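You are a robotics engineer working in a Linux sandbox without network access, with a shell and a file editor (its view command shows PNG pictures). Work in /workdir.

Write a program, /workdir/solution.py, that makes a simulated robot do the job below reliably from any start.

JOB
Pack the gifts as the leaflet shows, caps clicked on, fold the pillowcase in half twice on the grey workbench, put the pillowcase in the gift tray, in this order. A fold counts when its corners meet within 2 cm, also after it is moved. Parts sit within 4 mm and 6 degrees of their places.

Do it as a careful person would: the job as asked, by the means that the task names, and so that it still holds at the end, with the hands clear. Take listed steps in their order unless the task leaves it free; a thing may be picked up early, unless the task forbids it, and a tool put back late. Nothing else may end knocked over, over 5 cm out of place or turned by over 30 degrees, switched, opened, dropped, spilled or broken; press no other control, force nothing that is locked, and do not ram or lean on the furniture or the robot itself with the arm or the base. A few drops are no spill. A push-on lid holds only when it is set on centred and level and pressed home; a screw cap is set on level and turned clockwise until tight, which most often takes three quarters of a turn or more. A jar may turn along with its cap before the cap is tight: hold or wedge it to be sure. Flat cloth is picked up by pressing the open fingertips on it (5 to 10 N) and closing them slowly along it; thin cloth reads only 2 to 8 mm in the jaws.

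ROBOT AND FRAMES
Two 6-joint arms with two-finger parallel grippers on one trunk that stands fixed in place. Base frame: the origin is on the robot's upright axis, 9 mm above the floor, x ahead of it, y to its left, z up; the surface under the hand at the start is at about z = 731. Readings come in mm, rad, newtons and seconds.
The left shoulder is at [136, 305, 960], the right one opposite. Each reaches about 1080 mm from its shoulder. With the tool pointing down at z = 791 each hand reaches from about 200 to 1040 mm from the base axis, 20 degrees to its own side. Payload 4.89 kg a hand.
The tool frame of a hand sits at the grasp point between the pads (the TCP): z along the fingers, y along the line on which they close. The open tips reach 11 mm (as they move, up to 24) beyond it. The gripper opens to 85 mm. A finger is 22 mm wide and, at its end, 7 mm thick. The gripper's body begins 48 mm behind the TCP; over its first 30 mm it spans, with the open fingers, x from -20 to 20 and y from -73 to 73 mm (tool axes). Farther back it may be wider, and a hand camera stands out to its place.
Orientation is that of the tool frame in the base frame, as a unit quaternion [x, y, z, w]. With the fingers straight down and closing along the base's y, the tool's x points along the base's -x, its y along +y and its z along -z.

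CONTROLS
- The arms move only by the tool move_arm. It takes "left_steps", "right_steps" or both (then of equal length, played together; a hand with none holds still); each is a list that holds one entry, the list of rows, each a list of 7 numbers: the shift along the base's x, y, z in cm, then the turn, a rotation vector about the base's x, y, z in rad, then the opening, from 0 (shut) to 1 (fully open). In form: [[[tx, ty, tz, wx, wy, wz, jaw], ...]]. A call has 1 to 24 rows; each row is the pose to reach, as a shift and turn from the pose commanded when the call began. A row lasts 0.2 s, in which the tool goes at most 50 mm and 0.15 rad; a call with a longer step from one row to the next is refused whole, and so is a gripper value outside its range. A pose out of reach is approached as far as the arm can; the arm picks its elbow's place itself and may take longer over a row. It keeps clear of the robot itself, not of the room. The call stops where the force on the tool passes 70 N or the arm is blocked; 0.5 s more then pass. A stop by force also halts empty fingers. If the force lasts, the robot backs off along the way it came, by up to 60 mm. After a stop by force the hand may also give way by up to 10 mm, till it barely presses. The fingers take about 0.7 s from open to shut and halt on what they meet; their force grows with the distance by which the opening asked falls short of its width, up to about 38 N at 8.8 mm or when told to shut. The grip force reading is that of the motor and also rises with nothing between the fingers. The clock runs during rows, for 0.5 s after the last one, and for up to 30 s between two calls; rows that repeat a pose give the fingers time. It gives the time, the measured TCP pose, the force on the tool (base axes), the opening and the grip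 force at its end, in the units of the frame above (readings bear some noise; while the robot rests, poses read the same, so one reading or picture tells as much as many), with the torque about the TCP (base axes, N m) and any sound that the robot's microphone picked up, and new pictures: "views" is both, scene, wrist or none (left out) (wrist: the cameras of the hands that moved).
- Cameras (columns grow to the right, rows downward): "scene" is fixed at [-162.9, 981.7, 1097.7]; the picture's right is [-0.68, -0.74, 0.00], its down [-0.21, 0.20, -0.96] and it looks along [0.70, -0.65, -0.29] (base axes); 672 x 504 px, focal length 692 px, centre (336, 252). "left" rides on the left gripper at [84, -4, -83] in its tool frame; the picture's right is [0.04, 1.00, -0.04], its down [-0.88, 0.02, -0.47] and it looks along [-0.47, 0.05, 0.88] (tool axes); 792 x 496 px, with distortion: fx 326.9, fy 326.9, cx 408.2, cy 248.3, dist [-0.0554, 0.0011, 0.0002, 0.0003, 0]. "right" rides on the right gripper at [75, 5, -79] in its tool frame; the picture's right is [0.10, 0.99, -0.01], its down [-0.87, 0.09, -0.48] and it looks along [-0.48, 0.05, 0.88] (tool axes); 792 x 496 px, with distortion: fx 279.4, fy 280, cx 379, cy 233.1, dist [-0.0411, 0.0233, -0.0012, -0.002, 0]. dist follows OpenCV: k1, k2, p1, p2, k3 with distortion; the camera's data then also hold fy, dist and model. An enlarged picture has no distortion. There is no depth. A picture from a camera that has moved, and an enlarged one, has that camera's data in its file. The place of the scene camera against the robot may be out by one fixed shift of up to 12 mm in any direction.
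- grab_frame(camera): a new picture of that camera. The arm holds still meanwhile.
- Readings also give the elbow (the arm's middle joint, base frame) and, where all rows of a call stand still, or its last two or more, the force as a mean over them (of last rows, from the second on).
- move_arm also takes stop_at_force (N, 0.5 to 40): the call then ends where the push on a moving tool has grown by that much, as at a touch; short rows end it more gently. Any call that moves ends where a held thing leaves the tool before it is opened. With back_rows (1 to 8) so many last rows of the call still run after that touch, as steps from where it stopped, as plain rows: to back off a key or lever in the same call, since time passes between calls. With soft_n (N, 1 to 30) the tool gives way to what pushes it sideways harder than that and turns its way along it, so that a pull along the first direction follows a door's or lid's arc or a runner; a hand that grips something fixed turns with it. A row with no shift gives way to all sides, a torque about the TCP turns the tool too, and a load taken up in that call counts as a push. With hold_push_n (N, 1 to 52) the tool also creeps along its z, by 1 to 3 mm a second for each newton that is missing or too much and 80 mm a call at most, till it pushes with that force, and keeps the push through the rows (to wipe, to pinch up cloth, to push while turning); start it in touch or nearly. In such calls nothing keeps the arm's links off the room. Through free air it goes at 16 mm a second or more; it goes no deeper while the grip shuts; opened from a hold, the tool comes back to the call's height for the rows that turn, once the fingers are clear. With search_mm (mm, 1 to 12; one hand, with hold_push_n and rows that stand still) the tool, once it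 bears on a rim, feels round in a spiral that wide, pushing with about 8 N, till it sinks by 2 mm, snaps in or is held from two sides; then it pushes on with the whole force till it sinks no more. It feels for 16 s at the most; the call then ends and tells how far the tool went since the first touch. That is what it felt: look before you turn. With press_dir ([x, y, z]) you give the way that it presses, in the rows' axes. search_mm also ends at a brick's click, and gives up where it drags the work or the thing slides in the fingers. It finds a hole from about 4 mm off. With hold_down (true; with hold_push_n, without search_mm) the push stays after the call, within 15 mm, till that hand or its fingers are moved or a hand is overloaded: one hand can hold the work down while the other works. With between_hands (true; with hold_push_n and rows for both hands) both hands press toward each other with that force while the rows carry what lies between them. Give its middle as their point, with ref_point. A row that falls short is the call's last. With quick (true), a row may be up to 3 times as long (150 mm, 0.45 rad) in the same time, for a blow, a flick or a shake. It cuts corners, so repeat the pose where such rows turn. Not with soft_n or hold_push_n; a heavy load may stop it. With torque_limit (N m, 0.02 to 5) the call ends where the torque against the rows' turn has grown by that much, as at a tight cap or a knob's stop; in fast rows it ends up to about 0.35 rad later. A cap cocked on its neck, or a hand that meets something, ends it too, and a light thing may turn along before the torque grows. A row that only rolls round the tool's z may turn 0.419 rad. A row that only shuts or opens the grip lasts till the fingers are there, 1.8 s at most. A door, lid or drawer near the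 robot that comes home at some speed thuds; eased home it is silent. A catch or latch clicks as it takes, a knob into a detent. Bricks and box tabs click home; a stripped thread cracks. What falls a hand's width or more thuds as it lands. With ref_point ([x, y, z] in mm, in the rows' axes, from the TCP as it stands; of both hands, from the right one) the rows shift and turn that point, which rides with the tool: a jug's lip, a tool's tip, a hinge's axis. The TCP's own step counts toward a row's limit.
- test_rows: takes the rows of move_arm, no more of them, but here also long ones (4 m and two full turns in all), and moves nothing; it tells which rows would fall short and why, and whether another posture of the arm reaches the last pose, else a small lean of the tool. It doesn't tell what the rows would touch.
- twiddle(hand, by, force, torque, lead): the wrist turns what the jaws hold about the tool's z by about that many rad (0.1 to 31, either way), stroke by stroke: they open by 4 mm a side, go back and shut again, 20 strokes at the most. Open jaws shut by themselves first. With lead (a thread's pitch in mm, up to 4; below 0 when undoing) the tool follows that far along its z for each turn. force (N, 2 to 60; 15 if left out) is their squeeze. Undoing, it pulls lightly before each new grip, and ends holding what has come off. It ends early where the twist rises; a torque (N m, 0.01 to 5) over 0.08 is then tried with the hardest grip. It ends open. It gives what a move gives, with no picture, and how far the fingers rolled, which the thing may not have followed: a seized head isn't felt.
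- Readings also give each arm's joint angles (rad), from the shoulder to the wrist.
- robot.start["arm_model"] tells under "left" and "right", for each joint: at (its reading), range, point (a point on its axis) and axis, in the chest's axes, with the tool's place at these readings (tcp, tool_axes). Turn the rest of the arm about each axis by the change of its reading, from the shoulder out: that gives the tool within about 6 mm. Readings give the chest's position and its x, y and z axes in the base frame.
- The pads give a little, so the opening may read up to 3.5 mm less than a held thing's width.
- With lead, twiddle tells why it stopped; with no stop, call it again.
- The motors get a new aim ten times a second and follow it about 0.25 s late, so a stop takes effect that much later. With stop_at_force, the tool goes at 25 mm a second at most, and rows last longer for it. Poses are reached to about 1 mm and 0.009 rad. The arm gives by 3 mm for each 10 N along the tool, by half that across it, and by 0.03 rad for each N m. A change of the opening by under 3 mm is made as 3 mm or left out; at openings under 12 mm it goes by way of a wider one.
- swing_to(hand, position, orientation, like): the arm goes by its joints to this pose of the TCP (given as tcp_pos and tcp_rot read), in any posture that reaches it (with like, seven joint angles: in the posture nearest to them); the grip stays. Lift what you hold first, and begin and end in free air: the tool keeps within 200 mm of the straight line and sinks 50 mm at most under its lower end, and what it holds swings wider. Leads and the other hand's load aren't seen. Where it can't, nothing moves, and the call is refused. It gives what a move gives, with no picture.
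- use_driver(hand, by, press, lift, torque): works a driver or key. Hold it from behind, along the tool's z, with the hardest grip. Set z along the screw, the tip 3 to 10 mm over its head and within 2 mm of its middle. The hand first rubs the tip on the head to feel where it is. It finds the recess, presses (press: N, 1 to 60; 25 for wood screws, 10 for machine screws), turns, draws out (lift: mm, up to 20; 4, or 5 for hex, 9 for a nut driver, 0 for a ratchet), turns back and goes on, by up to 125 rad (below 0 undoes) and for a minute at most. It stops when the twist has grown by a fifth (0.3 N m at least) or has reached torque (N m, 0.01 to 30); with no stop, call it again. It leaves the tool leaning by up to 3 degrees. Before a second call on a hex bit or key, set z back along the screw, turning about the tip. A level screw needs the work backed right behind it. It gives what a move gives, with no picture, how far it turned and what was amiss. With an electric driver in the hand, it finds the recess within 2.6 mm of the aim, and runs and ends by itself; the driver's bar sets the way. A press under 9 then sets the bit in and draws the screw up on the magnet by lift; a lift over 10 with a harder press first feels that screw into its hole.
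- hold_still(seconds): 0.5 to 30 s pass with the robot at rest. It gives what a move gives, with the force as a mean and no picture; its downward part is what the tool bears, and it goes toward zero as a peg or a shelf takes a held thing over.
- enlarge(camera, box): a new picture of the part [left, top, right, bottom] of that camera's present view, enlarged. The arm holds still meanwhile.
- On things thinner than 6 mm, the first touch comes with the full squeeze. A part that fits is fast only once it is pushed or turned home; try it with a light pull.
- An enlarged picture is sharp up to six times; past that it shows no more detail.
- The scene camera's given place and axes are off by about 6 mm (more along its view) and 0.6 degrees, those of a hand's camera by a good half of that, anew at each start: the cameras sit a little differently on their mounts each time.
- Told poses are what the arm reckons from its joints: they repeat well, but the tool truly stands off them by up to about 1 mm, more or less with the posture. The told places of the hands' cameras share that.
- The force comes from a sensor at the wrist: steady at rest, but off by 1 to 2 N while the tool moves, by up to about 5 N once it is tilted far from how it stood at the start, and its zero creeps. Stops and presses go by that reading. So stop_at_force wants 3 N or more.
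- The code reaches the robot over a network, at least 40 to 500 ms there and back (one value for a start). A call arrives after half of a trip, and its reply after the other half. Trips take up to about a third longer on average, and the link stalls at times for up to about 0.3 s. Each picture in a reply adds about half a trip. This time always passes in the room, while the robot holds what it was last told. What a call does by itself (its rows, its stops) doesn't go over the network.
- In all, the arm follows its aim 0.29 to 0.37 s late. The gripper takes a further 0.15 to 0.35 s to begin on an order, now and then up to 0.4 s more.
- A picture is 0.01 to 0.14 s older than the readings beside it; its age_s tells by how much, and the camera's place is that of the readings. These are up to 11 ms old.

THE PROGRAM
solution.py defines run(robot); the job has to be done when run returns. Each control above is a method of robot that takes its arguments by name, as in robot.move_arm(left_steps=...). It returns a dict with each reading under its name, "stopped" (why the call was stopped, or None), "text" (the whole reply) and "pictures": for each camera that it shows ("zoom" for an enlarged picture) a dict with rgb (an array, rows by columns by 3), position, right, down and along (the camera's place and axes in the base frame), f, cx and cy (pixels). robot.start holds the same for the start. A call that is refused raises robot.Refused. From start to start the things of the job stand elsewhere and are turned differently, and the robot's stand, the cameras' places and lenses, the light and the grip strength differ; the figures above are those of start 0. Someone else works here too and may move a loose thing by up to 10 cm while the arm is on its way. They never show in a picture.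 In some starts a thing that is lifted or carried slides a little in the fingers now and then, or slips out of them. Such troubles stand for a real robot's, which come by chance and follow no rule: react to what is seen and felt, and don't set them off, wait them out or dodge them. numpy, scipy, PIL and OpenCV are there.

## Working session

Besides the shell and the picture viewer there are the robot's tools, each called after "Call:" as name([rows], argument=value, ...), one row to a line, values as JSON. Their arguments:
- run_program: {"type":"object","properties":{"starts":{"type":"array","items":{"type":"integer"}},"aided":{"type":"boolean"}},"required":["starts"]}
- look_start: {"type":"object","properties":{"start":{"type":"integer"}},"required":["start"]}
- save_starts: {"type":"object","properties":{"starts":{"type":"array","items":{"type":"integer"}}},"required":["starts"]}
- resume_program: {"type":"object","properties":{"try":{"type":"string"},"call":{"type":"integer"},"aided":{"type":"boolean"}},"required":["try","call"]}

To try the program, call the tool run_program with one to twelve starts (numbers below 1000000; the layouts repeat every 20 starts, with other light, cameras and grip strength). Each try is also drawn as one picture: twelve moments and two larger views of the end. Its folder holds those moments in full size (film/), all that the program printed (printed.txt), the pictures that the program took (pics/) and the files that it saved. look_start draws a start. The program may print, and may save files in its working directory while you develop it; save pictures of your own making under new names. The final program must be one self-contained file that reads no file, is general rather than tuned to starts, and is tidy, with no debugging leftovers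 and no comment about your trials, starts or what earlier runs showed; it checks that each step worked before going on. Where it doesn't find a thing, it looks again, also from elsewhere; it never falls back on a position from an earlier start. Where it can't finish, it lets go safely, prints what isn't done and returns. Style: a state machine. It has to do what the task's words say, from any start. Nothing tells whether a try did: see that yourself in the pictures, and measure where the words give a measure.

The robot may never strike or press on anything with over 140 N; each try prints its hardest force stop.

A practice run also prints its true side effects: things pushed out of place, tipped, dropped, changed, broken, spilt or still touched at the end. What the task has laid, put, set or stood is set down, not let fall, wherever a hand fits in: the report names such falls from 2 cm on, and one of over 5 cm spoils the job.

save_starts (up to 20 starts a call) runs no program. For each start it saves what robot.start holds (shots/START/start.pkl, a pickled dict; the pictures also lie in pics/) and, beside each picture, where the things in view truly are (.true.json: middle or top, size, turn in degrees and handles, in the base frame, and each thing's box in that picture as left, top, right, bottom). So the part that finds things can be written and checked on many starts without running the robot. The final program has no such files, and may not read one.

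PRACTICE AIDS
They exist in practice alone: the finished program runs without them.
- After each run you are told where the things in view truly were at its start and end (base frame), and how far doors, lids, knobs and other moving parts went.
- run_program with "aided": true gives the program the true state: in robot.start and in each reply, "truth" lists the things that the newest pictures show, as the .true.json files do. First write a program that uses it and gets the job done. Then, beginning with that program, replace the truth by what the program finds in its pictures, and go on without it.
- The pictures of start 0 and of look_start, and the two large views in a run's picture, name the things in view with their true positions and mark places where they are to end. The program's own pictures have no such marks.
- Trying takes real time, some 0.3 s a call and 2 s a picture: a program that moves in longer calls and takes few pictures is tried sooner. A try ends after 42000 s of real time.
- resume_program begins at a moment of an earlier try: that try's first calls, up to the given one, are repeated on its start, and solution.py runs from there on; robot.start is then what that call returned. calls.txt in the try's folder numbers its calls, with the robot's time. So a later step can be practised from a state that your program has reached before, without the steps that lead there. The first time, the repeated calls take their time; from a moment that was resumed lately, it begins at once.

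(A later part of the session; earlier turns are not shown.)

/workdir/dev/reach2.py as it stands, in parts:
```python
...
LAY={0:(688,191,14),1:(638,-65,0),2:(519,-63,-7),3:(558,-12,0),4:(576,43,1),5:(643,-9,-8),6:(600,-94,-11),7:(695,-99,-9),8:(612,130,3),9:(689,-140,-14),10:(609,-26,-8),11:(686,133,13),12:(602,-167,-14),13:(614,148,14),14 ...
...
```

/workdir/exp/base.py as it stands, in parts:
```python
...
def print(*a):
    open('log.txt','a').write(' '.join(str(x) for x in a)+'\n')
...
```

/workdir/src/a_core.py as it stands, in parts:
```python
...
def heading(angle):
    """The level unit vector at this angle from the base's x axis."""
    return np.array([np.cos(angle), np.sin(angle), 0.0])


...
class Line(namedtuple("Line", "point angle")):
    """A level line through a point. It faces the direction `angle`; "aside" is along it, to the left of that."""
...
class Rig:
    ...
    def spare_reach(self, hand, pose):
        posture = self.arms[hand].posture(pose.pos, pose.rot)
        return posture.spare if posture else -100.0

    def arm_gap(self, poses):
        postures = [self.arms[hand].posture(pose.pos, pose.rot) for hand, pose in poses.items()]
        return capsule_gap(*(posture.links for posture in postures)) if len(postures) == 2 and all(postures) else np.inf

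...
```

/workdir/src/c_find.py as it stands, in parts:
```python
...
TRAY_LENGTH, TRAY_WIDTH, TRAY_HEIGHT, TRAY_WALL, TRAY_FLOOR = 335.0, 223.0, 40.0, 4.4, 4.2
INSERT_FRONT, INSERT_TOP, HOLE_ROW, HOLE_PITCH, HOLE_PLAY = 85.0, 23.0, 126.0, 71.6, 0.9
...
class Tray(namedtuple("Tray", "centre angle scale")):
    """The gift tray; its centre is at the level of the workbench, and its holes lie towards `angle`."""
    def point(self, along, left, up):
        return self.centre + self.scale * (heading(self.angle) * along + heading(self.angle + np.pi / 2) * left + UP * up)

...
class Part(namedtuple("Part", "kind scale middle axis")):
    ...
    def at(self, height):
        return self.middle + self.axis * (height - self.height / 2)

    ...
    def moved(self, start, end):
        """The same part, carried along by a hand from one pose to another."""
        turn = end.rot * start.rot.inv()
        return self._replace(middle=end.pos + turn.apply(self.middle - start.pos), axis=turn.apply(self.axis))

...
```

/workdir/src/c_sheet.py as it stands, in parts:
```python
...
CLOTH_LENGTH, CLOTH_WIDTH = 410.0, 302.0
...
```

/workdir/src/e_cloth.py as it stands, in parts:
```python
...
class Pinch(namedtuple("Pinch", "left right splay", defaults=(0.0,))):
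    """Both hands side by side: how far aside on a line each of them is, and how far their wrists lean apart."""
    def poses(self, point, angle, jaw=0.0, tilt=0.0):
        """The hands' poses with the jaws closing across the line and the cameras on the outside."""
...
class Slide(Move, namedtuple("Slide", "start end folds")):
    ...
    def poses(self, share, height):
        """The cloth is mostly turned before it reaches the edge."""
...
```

```bash
cd /workdir; cat src/c_find.py
```

```text
# ---------------------------------------------------------------- finding the tray and the gifts

def ramp(values, low, high):
    return np.clip((values - low) / (high - low), 0, 1)


def blue(r, g, b):
    return ramp(np.minimum(b - g, 1.5 * (g - r)), 0.04, 0.14)


def bluish(r, g, b):
    return b - r


def purple(r, g, b):
    return ramp(np.minimum(b - 0.3 * g - 0.7 * r, 2 * (r - g)), 0.1, 0.22)


def green(r, g, b):
    return ramp(np.minimum(g - r, g - b), 0.04, 0.14)


def brown(r, g, b):
    return ramp(np.minimum(r - g - 0.15, g - b + 0.05), 0.13, 0.26)


def yellow(r, g, b):
    return ramp(np.minimum(g - b - 1.6 * (r - g), g - b + 2 * (r - g)), 0.05, 0.25)


def grey(r, g, b):
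    """Where the picture is blown out, it may be grey or not."""
    return ramp(np.hypot(r - g, b - g), 0.13, 0.07) * np.where(g > np.log(245), 0.45, 1).astype(np.float32)


def pale(r, g, b):
    return b


def wooden(r, g, b):
    return ramp(np.minimum(g - b, 2 * (r - g) + 0.1), 0.06, 0.16)


def white(r, g, b):
    least = np.minimum(np.minimum(r, g), b)
    return ramp(least - ndimage.uniform_filter(least, 75), 0.0, 0.25) * ramp(np.hypot(r - g, b - g), 0.25, 0.12)


# A profile lists (radius, height) from the foot up, for a set of scale 1.
# `bright` tells at which height the colour shows best, for the part standing and lying.
Kind = namedtuple("Kind", "name profile colour bright")
OIL = Kind("lavender oil bottle", ((15.5, 0), (15.6, 25), (15.6, 46.5), (15.5, 53), (9.3, 59.7), (9.2, 80)), brown, (53, 12))
JAR = Kind("sleep balm jar", ((24.5, 0), (24.5, 20), (24.5, 33.7), (24.3, 36), (20.5, 36.1), (19.6, 44.8)), green, (36, 12))
MIST = Kind("pillow mist bottle", ((18.5, 0), (18.6, 27), (18.6, 57), (18.5, 72), (9.3, 82), (9.2, 90), (6.5, 90.2), (6.3, 104)),
            purple, (68, 68))
LID = Kind("balm lid", ((24.5, 0), (24.5, 15.4)), yellow, (13, 8))
CAP = Kind("white spray cap", ((12.5, 0), (12.5, 27.2)), white, (27, 14))
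GIFTS, CAPS = (OIL, JAR, MIST), (LID, CAP)

TRAY_LENGTH, TRAY_WIDTH, TRAY_HEIGHT, TRAY_WALL, TRAY_FLOOR = 335.0, 223.0, 40.0, 4.4, 4.2
INSERT_FRONT, INSERT_TOP, HOLE_ROW, HOLE_PITCH, HOLE_PLAY = 85.0, 23.0, 126.0, 71.6, 0.9
BOARD = 8.0


def mosaic(views, chart, colour):
    """The mean over the pictures of how much each point of a chart has this colour."""
    samples = [view.coarse.sample(chart.points(), view.coarse.layer(colour)) for view in views]
    return (sum(value * seen for value, seen in samples) / (sum(seen for _, seen in samples) + 0.5)).astype(np.float32)


def largest_patch(mask):
    labels, count = ndimage.label(mask)
    return labels == 1 + np.argmax(np.bincount(labels.ravel(), minlength=2)[1:])


class Bench:
    """The workbench as the pictures show it: its extent, its bare places and the wooden board on it."""

    def __init__(self, views, chart):
        self.chart = chart
        self.bare = bare = largest_patch(ndimage.binary_opening(mosaic(views, chart, grey) > 0.6, iterations=2))
        self.hull = cv2.convexHull(np.argwhere(bare)[:, ::-1].astype(np.float32))
        self.room = (ndimage.distance_transform_edt(bare) * chart.cell).astype(np.float32)
        wood = ndimage.binary_opening(mosaic(views, chart.raised(BOARD), wooden) > 0.5, iterations=4)
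        self.board = np.reshape([point for point in chart.raised(BOARD).points()[wood] if self.inside(point) > 0], (-1, 3))

    def inside(self, point):
        """How far a point lies within the bench's edges."""
        return cv2.pointPolygonTest(self.hull, self.chart.cells(point).tolist(), True) * self.chart.cell

    def bare_round(self, points):
        return lookup(self.room, self.chart.cells(points))

    def front_edge(self, views):
        """The edge that faces the robot, as a line that faces the same way."""
        bare, cell = self.chart.points()[self.bare], self.chart.cell

        def steepest_rise(angle):
            rise = np.convolve(np.bincount(np.maximum(bare @ heading(angle) / cell, 0).astype(int)), [1, 1, 1, 0, -1, -1, -1], "same")
            return rise.max(), angle, (rise.argmax() + 0.5) * cell

        def ends(shifts):
            return rough.at(shifts[0], -450), rough.at(shifts[1], 450)

        _, angle, distance = max(map(steepest_rise, np.radians(np.arange(-40, 40, 0.5))))
        rough = Line(at_height(heading(angle) * distance, self.chart.centre[2]), angle + np.pi)
        shifts, support = fit_edges(views, lambda v, eye: stretch(*ends(v), 60), np.zeros(2), (12, 8, 5, 4), colour=pale, slack=2.0)
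        if support < 0.45:
            raise Trouble("the front edge of the workbench cannot be made out")
        return line_through(*ends(shifts))


def ring(centre, radius, first, second, count):
    """Points and tangents of a circle in the plane of two unit vectors."""
    angles = (np.arange(count)[:, None] + 0.5) * 2 * np.pi / count
    return centre + radius * (np.cos(angles) * first + np.sin(angles) * second), np.cos(angles) * second - np.sin(angles) * first


def stretch(start, end, count):
    """Points and tangents of a straight edge."""
    return start + (np.arange(count)[:, None] + 0.5) / count * (end - start), np.tile(unit(end - start), (count, 1))


def joined(edges):
    return tuple(np.concatenate(column) for column in zip(*edges))


class Tray(namedtuple("Tray", "centre angle scale")):
    """The gift tray; its centre is at the level of the workbench, and its holes lie towards `angle`."""

    def point(self, along, left, up):
        return self.centre + self.scale * (heading(self.angle) * along + heading(self.angle + np.pi / 2) * left + UP * up)

    def corners(self, up=TRAY_HEIGHT):
        return np.array([self.point(a * TRAY_LENGTH / 2, b * TRAY_WIDTH / 2, up) for a, b in ((1, 1), (-1, 1), (-1, -1), (1, -1))])

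    def outside(self, points):
        """How far points lie outside the walls, seen from above; below zero within them."""
        return np.maximum(abs((points - self.centre) @ heading(self.angle)) - self.scale * TRAY_LENGTH / 2,
                          abs((points - self.centre) @ heading(self.angle + np.pi / 2)) - self.scale * TRAY_WIDTH / 2)

    def rim(self, count=16):
        corners = self.corners()
        return joined(stretch(corners[k - 1], corners[k], count) for k in range(4))

    def outline(self):
        """The rim and the feet of the inner walls, all with the blue to their left."""
        near, side = TRAY_WALL - TRAY_LENGTH / 2, TRAY_WIDTH / 2 - TRAY_WALL
        feet = [[self.point(a, b, TRAY_FLOOR) for a, b in ((60, side), (near, side), (near, -side), (60, -side))],
                [self.point(a, b, INSERT_TOP) for a, b in ((INSERT_FRONT, -side), (-near, -side), (-near, side), (INSERT_FRONT, side))]]
        return joined([self.rim()] + [stretch(end, start, 10) for line in feet for start, end in zip(line, line[1:])])

    def hole(self, slot, kind):
        """The mouth of a hole (slot -1, 0 or 1) that suits this gift, as a part without height."""
        radius = kind.profile[0][0] + HOLE_PLAY
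        return Part(kind._replace(profile=((radius, 0), (radius, 0.01))), self.scale, self.point(HOLE_ROW, slot * HOLE_PITCH, INSERT_TOP), UP)

    def covers(self, point):
        return self.outside(point) < 0 and (point - self.centre) @ heading(self.angle) > INSERT_FRONT * self.scale

    def hides(self, eye, points):
        """Which points are sunk in the insert or lie behind a wall."""
        top, insert = self.corners()[0, 2], self.point(INSERT_FRONT, 0, INSERT_TOP - 1)
        through = points + (eye - points) * np.maximum(top - points[:, 2:], 0) / (eye[2] - points[:, 2:])
        within = self.outside(points) < 0
        sunk = within & (points[:, 2] < insert[2]) & ((points - insert) @ heading(self.angle) > 0)
        return sunk | (within != (self.outside(through) < np.where(within, -TRAY_WALL, 0)))

    def shows(self, eye, points):
        """Which points of the outline are seen from within the walls."""
        top = self.corners()[0, 2]
        through = points + (eye - points) * (top + 1 - points[:, 2:]) / (eye[2] - points[:, 2:])
        return self.outside(through) < np.where(points[:, 2] > top - 1, 0, -TRAY_WALL - 1)


def spot_tray(views, chart):
    """The place on the chart that looks most like a blue frame of the tray's size."""
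    blueness = mosaic(views, chart.raised(30), blue)
    around = Chart((0, 0, 0), chart.angle, (97 * chart.cell,) * 2, chart.cell).points()
    best = (-np.inf, None)
    for angle, scale in itertools.product(np.radians(np.arange(-90, 90, 4)), (0.92, 1.0, 1.08)):
        outside = Tray(np.zeros(3), angle, scale).outside(around)
        frame, floor = np.exp(-((outside + 3) / 12) ** 2), outside < -40
        match = cv2.filter2D(blueness, -1, frame / frame.sum() - floor / floor.sum(), borderType=cv2.BORDER_CONSTANT)
        if match.max() > best[0]:
            best = (match.max(), Tray(chart.place(cv2.minMaxLoc(match)[3]), angle, scale))
    if best[0] < 0.08:
        raise Trouble("the gift tray is not in sight")
    return best[1]


def fit_tray(views, guess, parts=(), spread=10.0):
    """The tray fitted to its edges, and how well they bear it out."""
    def blue_frame(values):         # the blue bleeds a little over the tray's edges
        return tray(values + (0, 0, -1.2, 0, 1.0))

    def tray(values):
        return Tray(guess.centre + values[:3], guess.angle + values[3] / 150, guess.scale + values[4] / 150)

    values, support = fit_edges(views, lambda v, eye: blue_frame(v).outline(), np.zeros(5), (16, 12, 8, 5, 3, 2, 2), spread,
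                                lambda v, eye, points: blue_frame(v).shows(eye, points) & in_sight(eye, points, parts), bluish)
    return tray(values), support


class Part(namedtuple("Part", "kind scale middle axis")):
    """A gift or a cap, with the middle of its axis and the direction from its foot to its top."""

    @property
    def profile(self):
        return np.array(self.kind.profile) * self.scale

    @property
    def radius(self):
        return self.kind.profile[0][0] * self.scale

    @property
    def height(self):
        return self.kind.profile[-1][1] * self.scale

    @property
    def tilt(self):
        return np.arccos(np.clip(self.axis[2], -1, 1))

    @property
    def standing(self):
        return self.tilt < np.pi / 4

    @property
    def bright(self):
        return self.at(self.kind.bright[0 if self.standing else 1] * self.scale)

    @property
    def lowest(self):
        return min(self.at(height)[2] - radius * np.sin(self.tilt) for radius, height in self.profile)

    @property
    def highest(self):
        return max(self.at(height)[2] + radius * np.sin(self.tilt) for radius, height in self.profile)

    def at(self, height):
        return self.middle + self.axis * (height - self.height / 2)

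    def resting(self, point, axis=UP):
        """The same part with its middle over this point and its lowest edge at that level."""
        part = self._replace(middle=np.array(point, float), axis=axis)
        return part._replace(middle=part.middle + UP * (point[2] - part.lowest))

    def moved(self, start, end):
        """The same part, carried along by a hand from one pose to another."""
        turn = end.rot * start.rot.inv()
        return self._replace(middle=end.pos + turn.apply(self.middle - start.pos), axis=turn.apply(self.axis))

    def across(self):
        first = unit(np.cross(self.axis, (0.6, 0.8, 0.0) if abs(self.axis[2]) > 0.7 else UP))
        return np.array([first, np.cross(self.axis, first)])

    def surface(self):
        heights = np.r_[self.profile[:, 1], np.arange(8, self.height, 12)]
        return np.concatenate([ring(self.at(height), radius, *self.across(), 14)[0]
                               for height, radius in zip(heights, np.interp(heights, *self.profile.T[::-1]))])

    def outline(self, eye):
        toward = eye - self.middle
        toward -= self.axis * (toward @ self.axis)
        first = unit(toward)
        second = np.cross(self.axis, first)
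        edges = [ring(self.at(height), radius, first, second, 8 + int(radius / self.scale)) for radius, height in self.profile]
        for (radius, low), (next_radius, high) in zip(self.profile, self.profile[1:]):
            if abs(radius - next_radius) < 1:
                facing = min(radius / np.linalg.norm(toward), 1.0)
                for side in (-1, 1):
                    out = radius * (facing * first + side * np.sqrt(1 - facing ** 2) * second)
                    edges.append(stretch(self.at(low) + out, self.at(high) + out, 1 + int((high - low) / 5)))
        return joined(edges)

    def covers(self, point):
        """Whether the part stands or lies over this point."""
        return min(level_distance(point, self.at(height)) for height in np.linspace(0, self.height, 6)) < self.radius + 4

    def hides(self, eye, points):
        rays = eye - points
        rays /= np.linalg.norm(rays, axis=1, keepdims=True)
        nearest = np.maximum(((self.middle - points) * rays).sum(1) - self.height / 2 - self.radius, 0)
        steps = nearest[:, None] + np.linspace(1, np.sqrt(self.height + 2 * self.radius), 18) ** 2
        along = points[:, None] + steps[..., None] * rays[:, None] - self.at(0)
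        heights = along @ self.axis
        radii = np.interp(heights, self.profile[:, 1], self.profile[:, 0], left=0, right=0) - 0.2
        return (np.sqrt(np.maximum((along ** 2).sum(-1) - heights ** 2, 0)) < radii).any(1)


def in_sight(eye, points, parts):
    return ~np.any([part.hides(eye, points) for part in parts], axis=0)


def fit_part(views, guess, others, reaches=(4, 3, 2, 1.5), spread=(10, 10, 10, 10, 10)):
    """A part fitted to its edges, and how well they bear it out; `spread` limits three shifts and two leans."""
    leans = guess.across() / 25

    def part(values):
        return guess._replace(middle=guess.middle + values[:3], axis=unit(guess.axis + values[3:] @ leans))

    values, support = fit_edges(views, lambda v, eye: part(v).outline(eye), np.zeros(5), reaches, np.array(spread),
                                lambda v, eye, points: in_sight(eye, points, [part(v), *others]))
    return part(values), support


def slide_part(views, guess, others, shifts):
    """Tries a part at all these shifts; gives how well the best one lies on edges, and the part there."""
    total, count = 0.0, 20
    for view in (view.coarse for view in views):
        points, tangents = guess.outline(view.position)
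        used = in_sight(view.position, points, [guess, *others]) & view.sample(points)[1]
        pixels, normals, _ = edge_normals(view, points[used], tangents[used])
        doubled = np.stack([normals[:, 0] ** 2 - normals[:, 1] ** 2, 2 * normals[:, 0] * normals[:, 1]], -1)
        moves = view.project(guess.middle + shifts) - view.project(guess.middle)
        total = total + (lookup(view.edge_field, pixels + moves[:, None]) * doubled).sum((1, 2))
        count += used.sum()
    return np.max(total) / count, guess._replace(middle=guess.middle + shifts[np.argmax(total)])


def confirm_part(views, part, others):
    """Fits a part that can only have been shifted a little along the bench."""
    _, guess = slide_part(views, part, others, Chart((0, 0, 0), 0, (20, 20), 0.8).points().reshape(-1, 3))
    return fit_part(views, guess, others, (2, 1.5, 1.5), (3, 3, 0.1, 0.1, 0.1))


def fit_held(view, guess, pose):
    """Fits a part that can only have slid and swung between the pads of a hand at this pose."""
    x, y, z = pose.rot.as_matrix().T

    def part(values):
        return guess._replace(middle=guess.middle + x * values[0] + z * values[1],
                              axis=Rotation.from_rotvec(y * values[2] / 25).apply(guess.axis))

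    fits = [fit_edges([view], lambda v, eye: part(v).outline(eye), (0, slid, 0), (3, 2, 1.5, 1.5), (1.0, 3.0, 0.5),
                      lambda v, eye, points: in_sight(eye, points, [part(v)])) for slid in (0, 4, 8)]
    values, support = max(fits, key=lambda fit: fit[1] - 0.005 * np.linalg.norm(fit[0]))
    return part(values), support


def colour_share(views, part):
    """How much of its own colour a part shows, from 0 to 1."""
    points = part.middle + 0.85 * (part.surface() - part.middle)
    samples = [view.coarse.sample(points, view.coarse.layer(part.kind.colour)) for view in views]
    shares = [np.quantile(values, 0.85) for values, seen in samples if seen.mean() > 0.7]
    return sum(shares) / (len(shares) + 0.1)


def spot_part(views, part, chart, bench, others, thorough=False):
    """Searches a chart of the workbench for a part, standing or lying; gives it and a score.

    It tries the part's outline where its colour shows, and in a thorough search everywhere.
    """
    def free(point):
        return bench.inside(point) > 0 and not any(other.covers(point) for other in others)

    def merit(found, support):
        resting = -6 < found.lowest - chart.centre[2] < BOARD + 7
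        return support * (0.6 + 0.4 * colour_share(views, found)) * resting * free(found.middle)

    nearby = np.concatenate([Chart(UP * up, 0, (26, 26), 2).points().reshape(-1, 3) for up in (0, BOARD / 2, BOARD)])
    trials = []
    for axes in ([UP], [unit(UP + heading(angle) / 4) for angle in np.arange(8) * np.pi / 4], [-UP],
                 [heading(angle) for angle in np.arange(20) * np.pi / 10]):
        raised = chart.raised(part.resting((0, 0, BOARD / 2), axes[0]).bright[2])
        colour = mosaic(views, raised, part.kind.colour)
        size = 0.6 * part.radius / raised.cell
        blobs = cv2.GaussianBlur(colour, (0, 0), size) - cv2.GaussianBlur(colour, (0, 0), 2.5 * size)
        peaks = np.argwhere((blobs == ndimage.maximum_filter(blobs, 9)) & (blobs > 0.02))
        spots = filter(free, raised.place(peaks[np.argsort(-blobs[tuple(peaks.T)]), ::-1]))
        for spot, axis in itertools.product(itertools.islice(spots, 5), axes):
            guess = part.resting(chart.centre, axis)
            trials.append(slide_part(views, guess, others, nearby + at_height(spot - guess.bright, 0)))
        for axis in axes if thorough else ():
            trials.append(slide_part(views, part.resting(chart.centre + UP * 3, axis), [], chart.points().reshape(-1, 3) - chart.centre))
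    nudges = np.array(list(itertools.product(range(-2, 3), range(-2, 3), range(-4, 5))))
    trials = sorted((trial for trial in trials if free(trial[1].middle)), key=lambda trial: -trial[0])[:10]
    guesses = [slide_part(views, guess, others, nudges)[1] for _, guess in trials]
    fits = [fit_part(views, guess, others, reaches) for guess in guesses for reaches in ((4, 3, 2, 1.5), (1.5, 1.5, 1.5))]
    return max([(fit[0], merit(*fit)) for fit in fits] + [(None, 0.0)], key=lambda fit: fit[1])


def right_way_up(views, cap):
    """Turns a cap's axis round where needed: its foot is the end that shows a sharp ring within its rim."""
    evidence = 0.0
    for view in views:
        facing = unit(view.position - cap.middle) @ cap.axis
        if abs(facing) > 0.35:
            part, _ = fit_part([view], cap, [], (1.5, 1.5), (1, 1, 1, 0.3, 0.3))
            rings = [ring(part.at(part.height * (facing > 0)), part.radius - inset, *part.across(), 36)[0]
                     for inset in np.arange(1.2, 5.5, 0.3)]
            light = np.log(lookup(view.smooth, view.project(rings)).mean(-1) + 12)
            steps = abs(light[4:] - light[:-4])
            evidence -= facing ** 3 * (min(np.quantile(steps.max(0) - steps.min(0), 0.6), 0.25) - 0.1)
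    return cap if evidence > 0 else cap._replace(axis=-cap.axis)


def read_holes(views, tray):
    """Tells which hole suits which gift, and from the holes just where the tray stands and how large it is."""
    fits = {(slot, kind): fit_part(views, tray.hole(slot, kind), [], spread=(3, 3, 3, 0.01, 0.01)) for slot in (-1, 0, 1) for kind in GIFTS}
    order = max(itertools.permutations(GIFTS), key=lambda kinds: sum(fits[pair][1] for pair in zip((-1, 0, 1), kinds)))
    holes, supports = zip(*(fits[pair] for pair in zip((-1, 0, 1), order)))
    if min(supports) < 0.45:
        raise Trouble("the holes of the tray are not in sight")
    row = holes[2].middle - holes[0].middle
    tray = Tray(np.zeros(3), bearing(row) - np.pi / 2, np.linalg.norm(row) / (2 * HOLE_PITCH))
    centre = np.mean([hole.middle for hole in holes], axis=0) - tray.point(HOLE_ROW, 0, INSERT_TOP)
    return tray._replace(centre=centre), dict(zip(order, (-1, 0, 1)))
```

```bash
cd /workdir; cat src/d_grip.py; sed -n 1,130p src/f_pack.py
```

```text
# ---------------------------------------------------------------- planning grips

# The fingers lie at `slant` to the part's axis, and their tips pass its point at `height` by `reach`.
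Grip = namedtuple("Grip", "slant height reach")
Hold = namedtuple("Hold", "score pose")
Transfer = namedtuple("Transfer", "score hand take put target")
CRUISE = 175.0                  # at this height an empty hand passes over all the gifts
ROOMY = 14.0                    # more clearance than this is no better


def hand_boxes(opening):
    """Boxes (low corner, high corner) round one half of the hand and its camera, in the tool frame."""
    inner, tip = opening / 2, tip_reach(opening)
    return np.array([((-11, inner, tip - 38), (11, inner + 8, tip)),
                     ((-15, inner, tip - 60), (15, inner + 24, tip - 32)),
                     ((-20, -10, -78), (20, max(inner + 31, 64), -48)),
                     ((-42, -10, -290), (42, 45, -72)),
                     ((30, -10, -125), (112, 35, -56))])


class Surroundings:
    """What a hand has to keep clear of, as a cloud of points."""

    def __init__(self, bench, tray, parts):
        self.level = tray.centre[2]
        insert = [tray.point(along, left, INSERT_TOP - 6) for along in range(90, 165, 12) for left in range(-108, 109, 12)]
        leaflet = [tray.point(TRAY_LENGTH / 2 + 45 + up / 3, left, up) for up in range(0, 300, 30) for left in range(-250, 640, 30)]
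        self.low = np.concatenate([tray.rim(36)[0], insert, bench.board[::3] - UP * 6, *(part.surface() for part in parts)])
        self.points = np.r_[self.low, leaflet]

    def gap(self, pose):
        """Between a hand and the things on the bench."""
        points = self.points[np.linalg.norm(self.points - pose.pos, axis=1) < 330]
        local = pose.rot.inv().apply(np.r_[points, [pose.pos - UP * 330]] - pose.pos)
        local[:, 1] = abs(local[:, 1])
        boxes = hand_boxes(pose.jaw)
        out = np.maximum(boxes[:, :1] - local, local - boxes[:, 1:])
        return np.min(np.linalg.norm(np.maximum(out, 0), axis=-1) + np.minimum(out.max(-1), 0))

    def clearance(self, pose):
        """The same, with the bench itself."""
        x, y, z = pose.rot.inv().apply(-UP)
        lowest = pose.pos[2] - (hand_boxes(pose.jaw) * (x, abs(y), z)).max(1).sum(1).max()
        return min(self.gap(pose), lowest - self.level + 8)

    def wrist_clearance(self, posture):
        starts, ends, radii = (column[2:5] for column in posture.links)
        points = self.points[::3]
        lowest = np.min(np.minimum(starts[:, 2], ends[:, 2]) - radii)
        return min(capsule_gap((starts, ends, radii), (points, points, 0.0)), lowest - self.level)

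    def highest_between(self, start, end, width=110.0):
        """The height of the tallest thing near the way from one place to another."""
        way, offsets = (end - start)[:2], (self.low - start)[:, :2]
        share = np.clip(offsets @ way / max(way @ way, 1.0), 0, 1)
        near = np.linalg.norm(offsets - share[:, None] * way, axis=1) < width
        return self.low[near, 2].max(initial=self.level + BOARD)


def grip_poses(part, grip, jaw):
    """The poses from which a hand can hold a part with this grip."""
    across = unit(np.cross(part.axis, UP)) if np.sin(part.tilt) > 0.01 else heading(0)
    for spin in np.linspace(0, 2 * np.pi, 24 if abs(part.axis[2]) > 0.7 else 2, endpoint=False):
        y = Rotation.from_rotvec(part.axis * spin).apply(across)
        z = Rotation.from_rotvec(y * grip.slant).apply(-part.axis)
        if z[2] < -0.4:
            yield Step(part.at(grip.height) + z * (grip.reach - tip_reach(2 * part.radius)),
                       Rotation.from_matrix(np.c_[np.cross(y, z), y, z]), jaw)


def way_back(pose, part, gap):
    """The shift along the fingers that takes their tips to a gap above a part."""
    down = pose.rot.apply(UP)
    return down * ((part.highest + gap + 11 * np.hypot(*down[:2]) - pose.pos[2]) / down[2] - TIP)


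def grip_from_above(part, sunk=0.0):
    """A grip along the axis, as deep as the palm allows; the tips stay clear of a hole that is `sunk` deep."""
    return Grip(0.0, max(part.height - 62, sunk + 4), 0.0)


def grip_aslant(part, slant):
    """A grip whose tips stay off the bench, or off cloth on it, both with the part lying and with it on end."""
    height, cos, sin = 0.42 * part.height, abs(np.cos(slant)), abs(np.sin(slant))
    lying, on_end = (part.radius - 4.5 - 11 * cos) / sin, (height - 2.5 - 11 * sin) / cos if cos > 0.1 else np.inf
    return Grip(slant, height, min(12.0, lying, on_end))


class Planner:
    """Chooses hands, grips and places for the gifts and caps."""

    def __init__(self, rig, bench, tray, parts):
        self.rig, self.bench = rig, bench
        self.around = Surroundings(bench, tray, parts)

    def rest(self, hand):
        """Where an idle hand waits."""
        return Step(np.array([380.0, 540.0 if hand == "left" else -540.0, self.around.level + 300]), pointing_down(0), FULL_OPEN)

    def reach(self, hand, pose):
        """The margin that the arm has at a pose, with the other hand at rest."""
        margin = self.rig.margin({**{idle: self.rest(idle) for idle in HANDS}, hand: pose}, gap=60)
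        return margin if margin < 0 else min(margin, self.around.wrist_clearance(self.rig.arms[hand].posture(*pose[:2])) - 10)

    def hold(self, hand, part, grip, gapes=(22, 12), near=None):
        """The roomiest way for a hand to take or leave a part, of equals the least turned from `near`; bad ones score below 0."""
        best = Hold(-np.inf, None)
        for gape in gapes:
            for pose in grip_poses(part, grip, 2 * part.radius + gape):
                cost = (pose.rot * (near or self.rig.aim[hand]).rot.inv()).magnitude() / 2 + (gapes[0] - gape) / 5
                raised = pose._replace(pos=at_height(pose.pos, self.around.level + CRUISE + 30))
                if ROOMY - cost > best.score and self.rig.spare_reach(hand, raised) > 0:
                    score = min(self.around.clearance(pose), ROOMY) - cost
                    if score > best.score and (reach := min(self.reach(hand, pose), self.reach(hand, raised))) > 0:
                        best = max(best, Hold(min(score, reach / 2), pose), key=lambda hold: hold.score)
        return best

    def transfer(self, part, grips, targets, gapes=(22, 12)):
        """The best way to bring a part to one of the targets, each of which comes with a score of its own."""
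        best = Transfer(-np.inf, None, None, None, None)
        for hand, grip in itertools.product(HANDS, grips):
            take = self.hold(hand, part, grip)
            for merit, target in targets:
                if min(take.score, merit) > best.score + 1:
                    put = self.hold(hand, target, grip, gapes, take.pose)
                    if min(take.score, merit, put.score) > best.score + 1:
                        best = Transfer(min(take.score, merit, put.score), hand, take.pose, put.pose, target)
        return best

    def bare_spots(self, room, count):
        """Bare places of the bench, some way apart; the roomier and the nearer to both arms, the earlier."""
        points = self.bench.chart.points()[::2, ::2].reshape(-1, 3)
        bare = self.bench.bare_round(points)
        points, bare = points[bare > room], bare[bare > room]
        points[:, 2] = self.around.level
        bare = np.minimum(bare, cKDTree(self.around.points[:, :2]).query(points[:, :2])[0])
        far = np.array([np.linalg.norm((points - arm.base)[:, :2], axis=1) for arm in self.rig.arms.values()])
        inside = np.array([self.bench.inside(point) for point in points])
        merit = np.minimum(bare - room, 20) - np.maximum(far - 780, 0).sum(0) / 5 + np.minimum(inside, 200) / 3
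        spots = []
        usable = (bare > room) & (inside > 90)
        for point in points[usable][np.argsort(-merit[usable])]:
            if all(level_distance(point, spot) > 70 for spot in spots):
                spots.append(point)
            if len(spots) == count:
                break
        return spots

    def seating(self, part, seat):
        """Straight from where the part stands to its seat."""
        sunk = (INSERT_TOP - TRAY_FLOOR) * part.scale if part.kind in GIFTS else 0.0
        return self.transfer(part, [grip_from_above(part, sunk)], [(ROOMY, seat)], (8,))

    def raising(self, part, targets):
        """Takes a lying part aslant and stands it up."""
        return self.transfer(part, [grip_aslant(part, slant) for slant in np.radians([45, -45, 35, -35, 55, -55])], targets)

    def next_move(self, part, seat):
        """The transfer that brings a part to its seat, or else a stage nearer to it."""
        if part.tilt < 0.1 and (direct := self.seating(part, seat)).score > 4:
            return direct
        stands = [part.resting(spot) for spot in self.bare_spots(part.radius + 8, 8)]
        stands = [(max(self.seating(stand, seat).score, 3), stand) for stand in stands]
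        if part.standing:
            return self.transfer(part, [grip_from_above(part)], [(score, stand) for score, stand in stands if score > 4])
        if (raising := self.raising(part, stands)).score > 2:
            return raising
        beds = [part.resting(spot, heading(angle)) for spot in self.bare_spots(part.height / 2 + 12, 6)
                for angle in np.arange(8) * np.pi / 4]
        slants = np.radians([90, -90] if part.tilt < 0.75 * np.pi else [135, -135, 145, -145])
        return self.transfer(part, [grip_aslant(part, slant) for slant in slants],
                             [(self.raising(bed, stands).score, bed) for bed in beds])

    def putting_away(self, hand, held):
        """Stands a part that a hand already holds (given in its tool frame) on a bare place."""
        grip = Grip(np.arctan2(held.axis[0], -held.axis[2]), -held.at(0) @ held.axis, tip_reach(2 * held.radius))
        stands = [held.resting(spot) for spot in self.bare_spots(held.radius + 8, 8)]
        holds = [(self.hold(hand, stand, grip), stand) for stand in stands]
        if not any(hold.pose for hold, _ in holds):
            raise Trouble(f"there is no room to set the {held.kind.name} down")
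        hold, stand = max(holds, key=lambda pair: pair[0].score)
        return Transfer(hold.score, hand, None, hold.pose, stand)

    def lookouts(self, hand, point, turns, distance=300.0):
        """Poses from which a hand sees a point from these sides, counted from the way its arm reaches out."""
        for turn in turns:
            yaw = bearing(point - self.rig.arms[hand].base) + turn
            poses = (viewpoint(point, yaw - turn * less, pitch, distance) for less, pitch in ((0, 0.3), (0.3, 0.3), (0.5, 0.5), (0.7, 0.7)))
            yield from itertools.islice((pose for pose in poses if self.reach(hand, pose) > 10 and self.around.clearance(pose) > 25), 1)


# ---------------------------------------------------------------- the state machine

class State(Enum):
    SURVEY = auto()
    FIND_TRAY = auto()
    CHOOSE_PART = auto()
    SEARCH_PARTS = auto()
    FIND_PART = auto()
    TAKE_PART = auto()
    SET_DOWN = auto()
    SEAT_PART = auto()
    PRESS_CAP = auto()
    CHECK_PART = auto()
    RECOVER_PART = auto()
    FIND_CLOTH = auto()
    FOLD_ONCE = auto()
    SLIDE_TO_EDGE = auto()
    TAKE_HEM = auto()
    FOLD_TWICE = auto()
    LAY_IN_TRAY = auto()
    CHECK_TRAY = auto()
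    RECOVER_CLOTH = auto()
    GIVE_UP = auto()
    WITHDRAW = auto()
    END = auto()


WORKPLACE = Chart((640, 0, 740), 0, (960, 1700), 4)
SURVEY_POSES = ((430, 300, 1100, 0, -0.25), (560, 480, 1080, -1.57, 0.1), (420, 330, 980, 0, 0.1), (580, 260, 1080, 1.57, -0.45))
STANDING_TRAY = np.array([10, 10, 0.001, 10, 0.001])        # a tray of known size can only shift and turn on the bench
CAPPED = {LID: (JAR, 36.0), CAP: (MIST, 83.0)}          # what each cap closes, and how far above its foot
ENTRY = {OIL: 19.0, JAR: 19.0, MIST: 19.0, LID: 9.0, CAP: 21.0}          # how far a part sinks from the rim to its seat


class Packing:
    """The states that find the gifts and their caps and pack them."""

    def __init__(self, robot):
        self.rig = Rig(robot)
        self.eyes = Eyes(self.rig)
        self.bench = self.tray = None
        self.tray_in_doubt = False
        self.slots = {}             # the hole of each gift
        self.parts = {}             # each part as it was last seen
        self.packed = set()
        self.clicked = set()
        self.kind = self.transfer = self.held = None

    @property
    def level(self):
        return self.tray.centre[2]

    def others(self, kind):
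        return [part for part in self.parts.values() if part.kind is not kind]

    def planner(self, without=None):
        return Planner(self.rig, self.bench, self.tray, self.others(without))

    def nearest_hand(self, point):
        return min(HANDS, key=lambda hand: level_distance(point, self.rig.arms[hand].base))

    def go(self, hand, pose):
        """Takes an empty hand to a pose, once the other one is out of the way."""
        for idle in set(HANDS) - {hand}:
            rest = self.planner().rest(idle)
            if np.linalg.norm(self.rig.aim[idle].pos - rest.pos) > 20:
                self.rig.travel({idle: rest}, self.level + CRUISE)
        self.rig.travel({hand: pose}, self.level + CRUISE)

    def look_round(self, point, radius=None, distance=300.0, turns=(-1.3, 0.0, 1.3)):
        """Pictures of a point from several sides: whole ones, and enlarged ones if a radius is given."""
        hand = self.nearest_hand(point)
        whole, close = [], []
        for pose in self.planner().lookouts(hand, point, turns, distance):
            self.go(hand, pose)
            whole.append(self.eyes.look(hand))
            if radius:
                close.append(self.eyes.closeup(hand, point, radius))
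        return (whole, close) if len(whole) > 1 else ([], [])

    def look_over_bench(self):
        views = []
        for x, y, z, yaw, pitch in SURVEY_POSES:
            self.rig.travel({hand: Step(np.array([x, side * y, z], float), pointing_down(side * yaw, pitch), FULL_OPEN)
                             for hand, side in zip(HANDS, (1, -1))}, 960)
            views += [self.eyes.look(hand) for hand in HANDS]
        return views

    def spot_parts(self, views, kinds):
        for kind in kinds:
            self.parts.pop(kind, None)
        for kind in sorted(kinds, key=(MIST, JAR, OIL, LID, CAP).index):
            part, score = spot_part(views, Part(kind, self.tray.scale, np.zeros(3), UP), self.bench.chart, self.bench,
                                    [self.tray, *self.parts.values()])
            if score > 0:
                self.parts[kind] = part

    def seat(self, kind):
        """A part as it is to sit in the tray."""
        gift, height = CAPPED.get(kind, (kind, 0.0))
        return Part(kind, self.tray.scale, None, UP).resting(self.tray.point(HOLE_ROW, self.slots[gift] * HOLE_PITCH, TRAY_FLOOR + height))

    def survey(self):
        """Calibrates the cameras, and finds the bench, the tray and roughly the parts."""
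        views = self.look_over_bench()
        cameras = list(self.eyes.cameras.values())
        calibrate(views, cameras, WORKPLACE)
        for camera in cameras:
            balance([view for view in views if view.camera is camera], camera, Chart((720, 0, 740), 0, (440, 1000), 8))
        self.bench = Bench(views, WORKPLACE)
        self.tray, _ = fit_tray(views, spot_tray(views, WORKPLACE))
        near, close = self.look_round(self.tray.point(HOLE_ROW, 0, INSERT_TOP), 105, 340)
        if len(self.bench.board):
            views += self.look_round(np.median(self.bench.board, axis=0), distance=360)[0]
        calibrate(views + near, cameras, WORKPLACE)
        self.tray, self.slots = read_holes(close, fit_tray(near, self.tray)[0])
        self.bench = Bench(views + near, WORKPLACE.raised(self.level - WORKPLACE.centre[2]))
        self.spot_parts(views, GIFTS + CAPS)
        return State.CHOOSE_PART

    def place_tray(self, tray):
        self.tray = tray
        self.parts.update({kind: self.seat(kind) for kind in self.packed})

    def find_tray(self):
        """Sees whether the tray still stands where it did, and finds it anew if not."""
        tray, support = fit_tray(self.look_round(self.tray.point(40, 0, 0), distance=380)[0], self.tray,
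                                 [self.parts[kind] for kind in self.packed], STANDING_TRAY)
```

```bash
cd /workdir/dev; cat > plan3.py <<'E'
from reach2 import *
for k in (1,6,7,9,12):
  x,y,a=LAY[k]
  for sc,z in ((.93,728),(1.09,750)):
    an=np.radians(a); c=np.array([x,y,z*1.]); A,L=heading(an),heading(an+np.pi/2); edge=Line(c-A*226+L*400,an+np.pi)
    tray=Tray(c+A*(39*sc-17)-L*368,an,sc); front=TRAY_WALL-TRAY_LENGTH/2
    wall=Line(tray.point(front,0,TRAY_FLOOR),tray.angle+np.pi); end=wall.moved(-55,-CLOTH_WIDTH/4); run=(INSERT_FRONT-front)*sc-95
    print(k,sc,'run',round(run))
    for splay in (0,.15,.3):
        P=Pinch(16,139,splay)
        def m(fr):
            p=P.poses(*fr); return '%4d/%4d/%3d'%(*[rig.spare_reach(h,p[h]) for h in p],min(rig.arm_gap(p),99))
        print('  sp',splay,'hang',[m((end.at(-run,0,190),end.angle,0,t)) for t in (.3,.5,.7)],'end',[m((end.at(0,0,12),end.angle,0,t)) for t in (0,.2,.4)])
E
python3 plan3.py
```

```text
1 0.93 run 136
  sp 0 hang ['-100/ 285/ 99', '-100/ 237/ 99', '-100/ 194/ 99'] end ['-100/ 229/ 99', '  14/ 177/ 18', '  36/ 127/ 15']
  sp 0.15 hang ['-100/ 293/ 99', '-100/ 246/ 99', '  15/ 204/ 73'] end ['  20/ 236/ 73', '  47/ 186/ 70', '  68/ 137/ 66']
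  sp 0.3 hang ['-100/ 287/ 99', '  19/ 260/ 99', '  40/ 220/ 99'] end ['  51/ 247/ 99', '  76/ 199/ 99', '  95/ 153/ 99']
1 1.09 run 175
  sp 0 hang ['-100/ 301/ 99', '-100/ 257/ 99', '-100/ 213/ 99'] end ['-100/ 209/ 99', '  22/ 157/ 16', '  45/ 107/ 12']
  sp 0.15 hang ['-100/ 294/ 99', '-100/ 265/ 99', '   1/ 223/ 73'] end ['  30/ 217/ 73', '  56/ 167/ 68', '  77/ 118/ 63']
  sp 0.3 hang ['-100/ 284/ 99', '   4/ 279/ 99', '  26/ 239/ 99'] end ['  62/ 228/ 99', '  86/ 180/ 99', ' 106/ 135/ 99']
6 0.93 run 136
  sp 0 hang ['-100/ 170/ 99', '   0/ 121/ 30', '  27/  77/ 29'] end ['  26/ 113/ 26', '  58/  60/ 21', '  84/  10/ 16']
  sp 0.15 hang ['-100/ 174/ 99', '  28/ 126/ 73', '  54/  83/ 73'] end ['  58/ 116/ 73', '  89/  64/ 70', ' 114/  15/ 58']
  sp 0.3 hang ['  22/ 182/ 99', '  53/ 136/ 99', '  77/  95/ 99'] end ['  87/ 123/ 99', ' 116/  74/ 99', ' 139/  27/ 84']
6 1.09 run 175
  sp 0 hang ['-100/ 190/ 99', '-100/ 141/ 99', '  12/  97/ 31'] end ['  37/  93/ 24', '  68/  40/ 18', '  95/-100/ 99']
  sp 0.15 hang ['-100/ 193/ 99', '  11/ 145/ 73', '  38/ 102/ 73'] end ['  69/  96/ 73', ' 100/  45/ 67', ' 125/-100/ 99']
  sp 0.3 hang ['   3/ 201/ 99', '  35/ 156/ 99', '  61/ 115/ 99'] end ['  99/ 103/ 99', ' 128/  54/ 99', ' 151/   8/ 72']
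7 0.93 run 136
  sp 0 hang ['-100/ 279/ 99', '-100/ 231/ 99', '-100/ 187/ 99'] end ['-100/ 222/ 99', '   0/ 169/ 29', '  28/ 119/ 27']
  sp 0.15 hang ['-100/ 283/ 99', '-100/ 235/ 99', '-100/ 192/ 99'] end ['-100/ 225/ 99', '  29/ 173/ 73', '  56/ 123/ 73']
  sp 0.3 hang ['-100/ 291/ 99', '-100/ 244/ 99', '  14/ 203/ 99'] end ['  23/ 231/ 99', '  55/ 181/ 99', '  80/ 134/ 99']
7 1.09 run 175
  sp 0 hang ['-100/ 299/ 99', '-100/ 250/ 99', '-100/ 207/ 99'] end ['-100/ 202/ 99', '  11/ 150/ 28', '  40/  99/ 26']
  sp 0.15 hang ['-100/ 303/ 99', '-100/ 254/ 99', '-100/ 211/ 99'] end ['   8/ 205/ 73', '  41/ 154/ 73', '  68/ 104/ 73']
  sp 0.3 hang ['-100/ 298/ 99', '-100/ 264/ 99', '-100/ 223/ 99'] end ['  36/ 211/ 99', '  68/ 162/ 99', '  93/ 115/ 99']
9 0.93 run 136
  sp 0 hang ['-100/ 245/ 99', '-100/ 196/ 99', '-100/ 152/ 99'] end ['-100/ 188/ 99', '-100/ 135/ 99', '  23/  84/ 25']
  sp 0.15 hang ['-100/ 248/ 99', '-100/ 200/ 99', '-100/ 157/ 99'] end ['-100/ 190/ 99', '  20/ 138/ 73', '  49/  88/ 73']
  sp 0.3 hang ['-100/ 255/ 99', '-100/ 209/ 99', '   3/ 168/ 99'] end ['  12/ 196/ 99', '  45/ 146/ 99', '  72/  99/ 99']
9 1.09 run 175
  sp 0 hang ['-100/ 265/ 99', '-100/ 216/ 99', '-100/ 172/ 99'] end ['-100/ 168/ 99', '   4/ 115/ 26', '  35/  64/ 23']
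  sp 0.15 hang ['-100/ 268/ 99', '-100/ 219/ 99', '-100/ 176/ 99'] end ['-100/ 170/ 99', '  33/ 118/ 73', '  62/  69/ 73']
  sp 0.3 hang ['-100/ 275/ 99', '-100/ 229/ 99', '-100/ 188/ 99'] end ['  26/ 176/ 99', '  59/ 127/ 99', '  86/  80/ 99']
12 0.93 run 136
  sp 0 hang ['-100/ 170/ 99', '-100/ 122/ 99', '-100/  78/ 99'] end ['-100/ 114/ 99', '   4/  61/  7', '  31/  12/  1']
  sp 0.15 hang ['-100/ 178/ 99', '-100/ 131/ 99', '   0/  89/ 71'] end ['   4/ 121/ 67', '  35/  71/ 58', '  60/  23/ 24']
  sp 0.3 hang ['-100/ 190/ 99', '-100/ 145/ 99', '  22/ 106/ 99'] end ['  33/ 132/ 99', '  62/  85/ 82', '  85/  40/ 49']
12 1.09 run 175
  sp 0 hang ['-100/ 190/ 99', '-100/ 142/ 99', '-100/  98/ 99'] end ['-100/  94/ 99', '  15/  42/  4', '  42/-100/ 99']
  sp 0.15 hang ['-100/ 197/ 99', '-100/ 150/ 99', '-100/ 108/ 99'] end ['  15/ 102/ 64', '  46/  52/ 48', '  71/   4/  8']
  sp 0.3 hang ['-100/ 209/ 99', '-100/ 164/ 99', '   7/ 125/ 99'] end ['  45/ 114/ 99', '  74/  67/ 66', '  98/  22/ 37']
```

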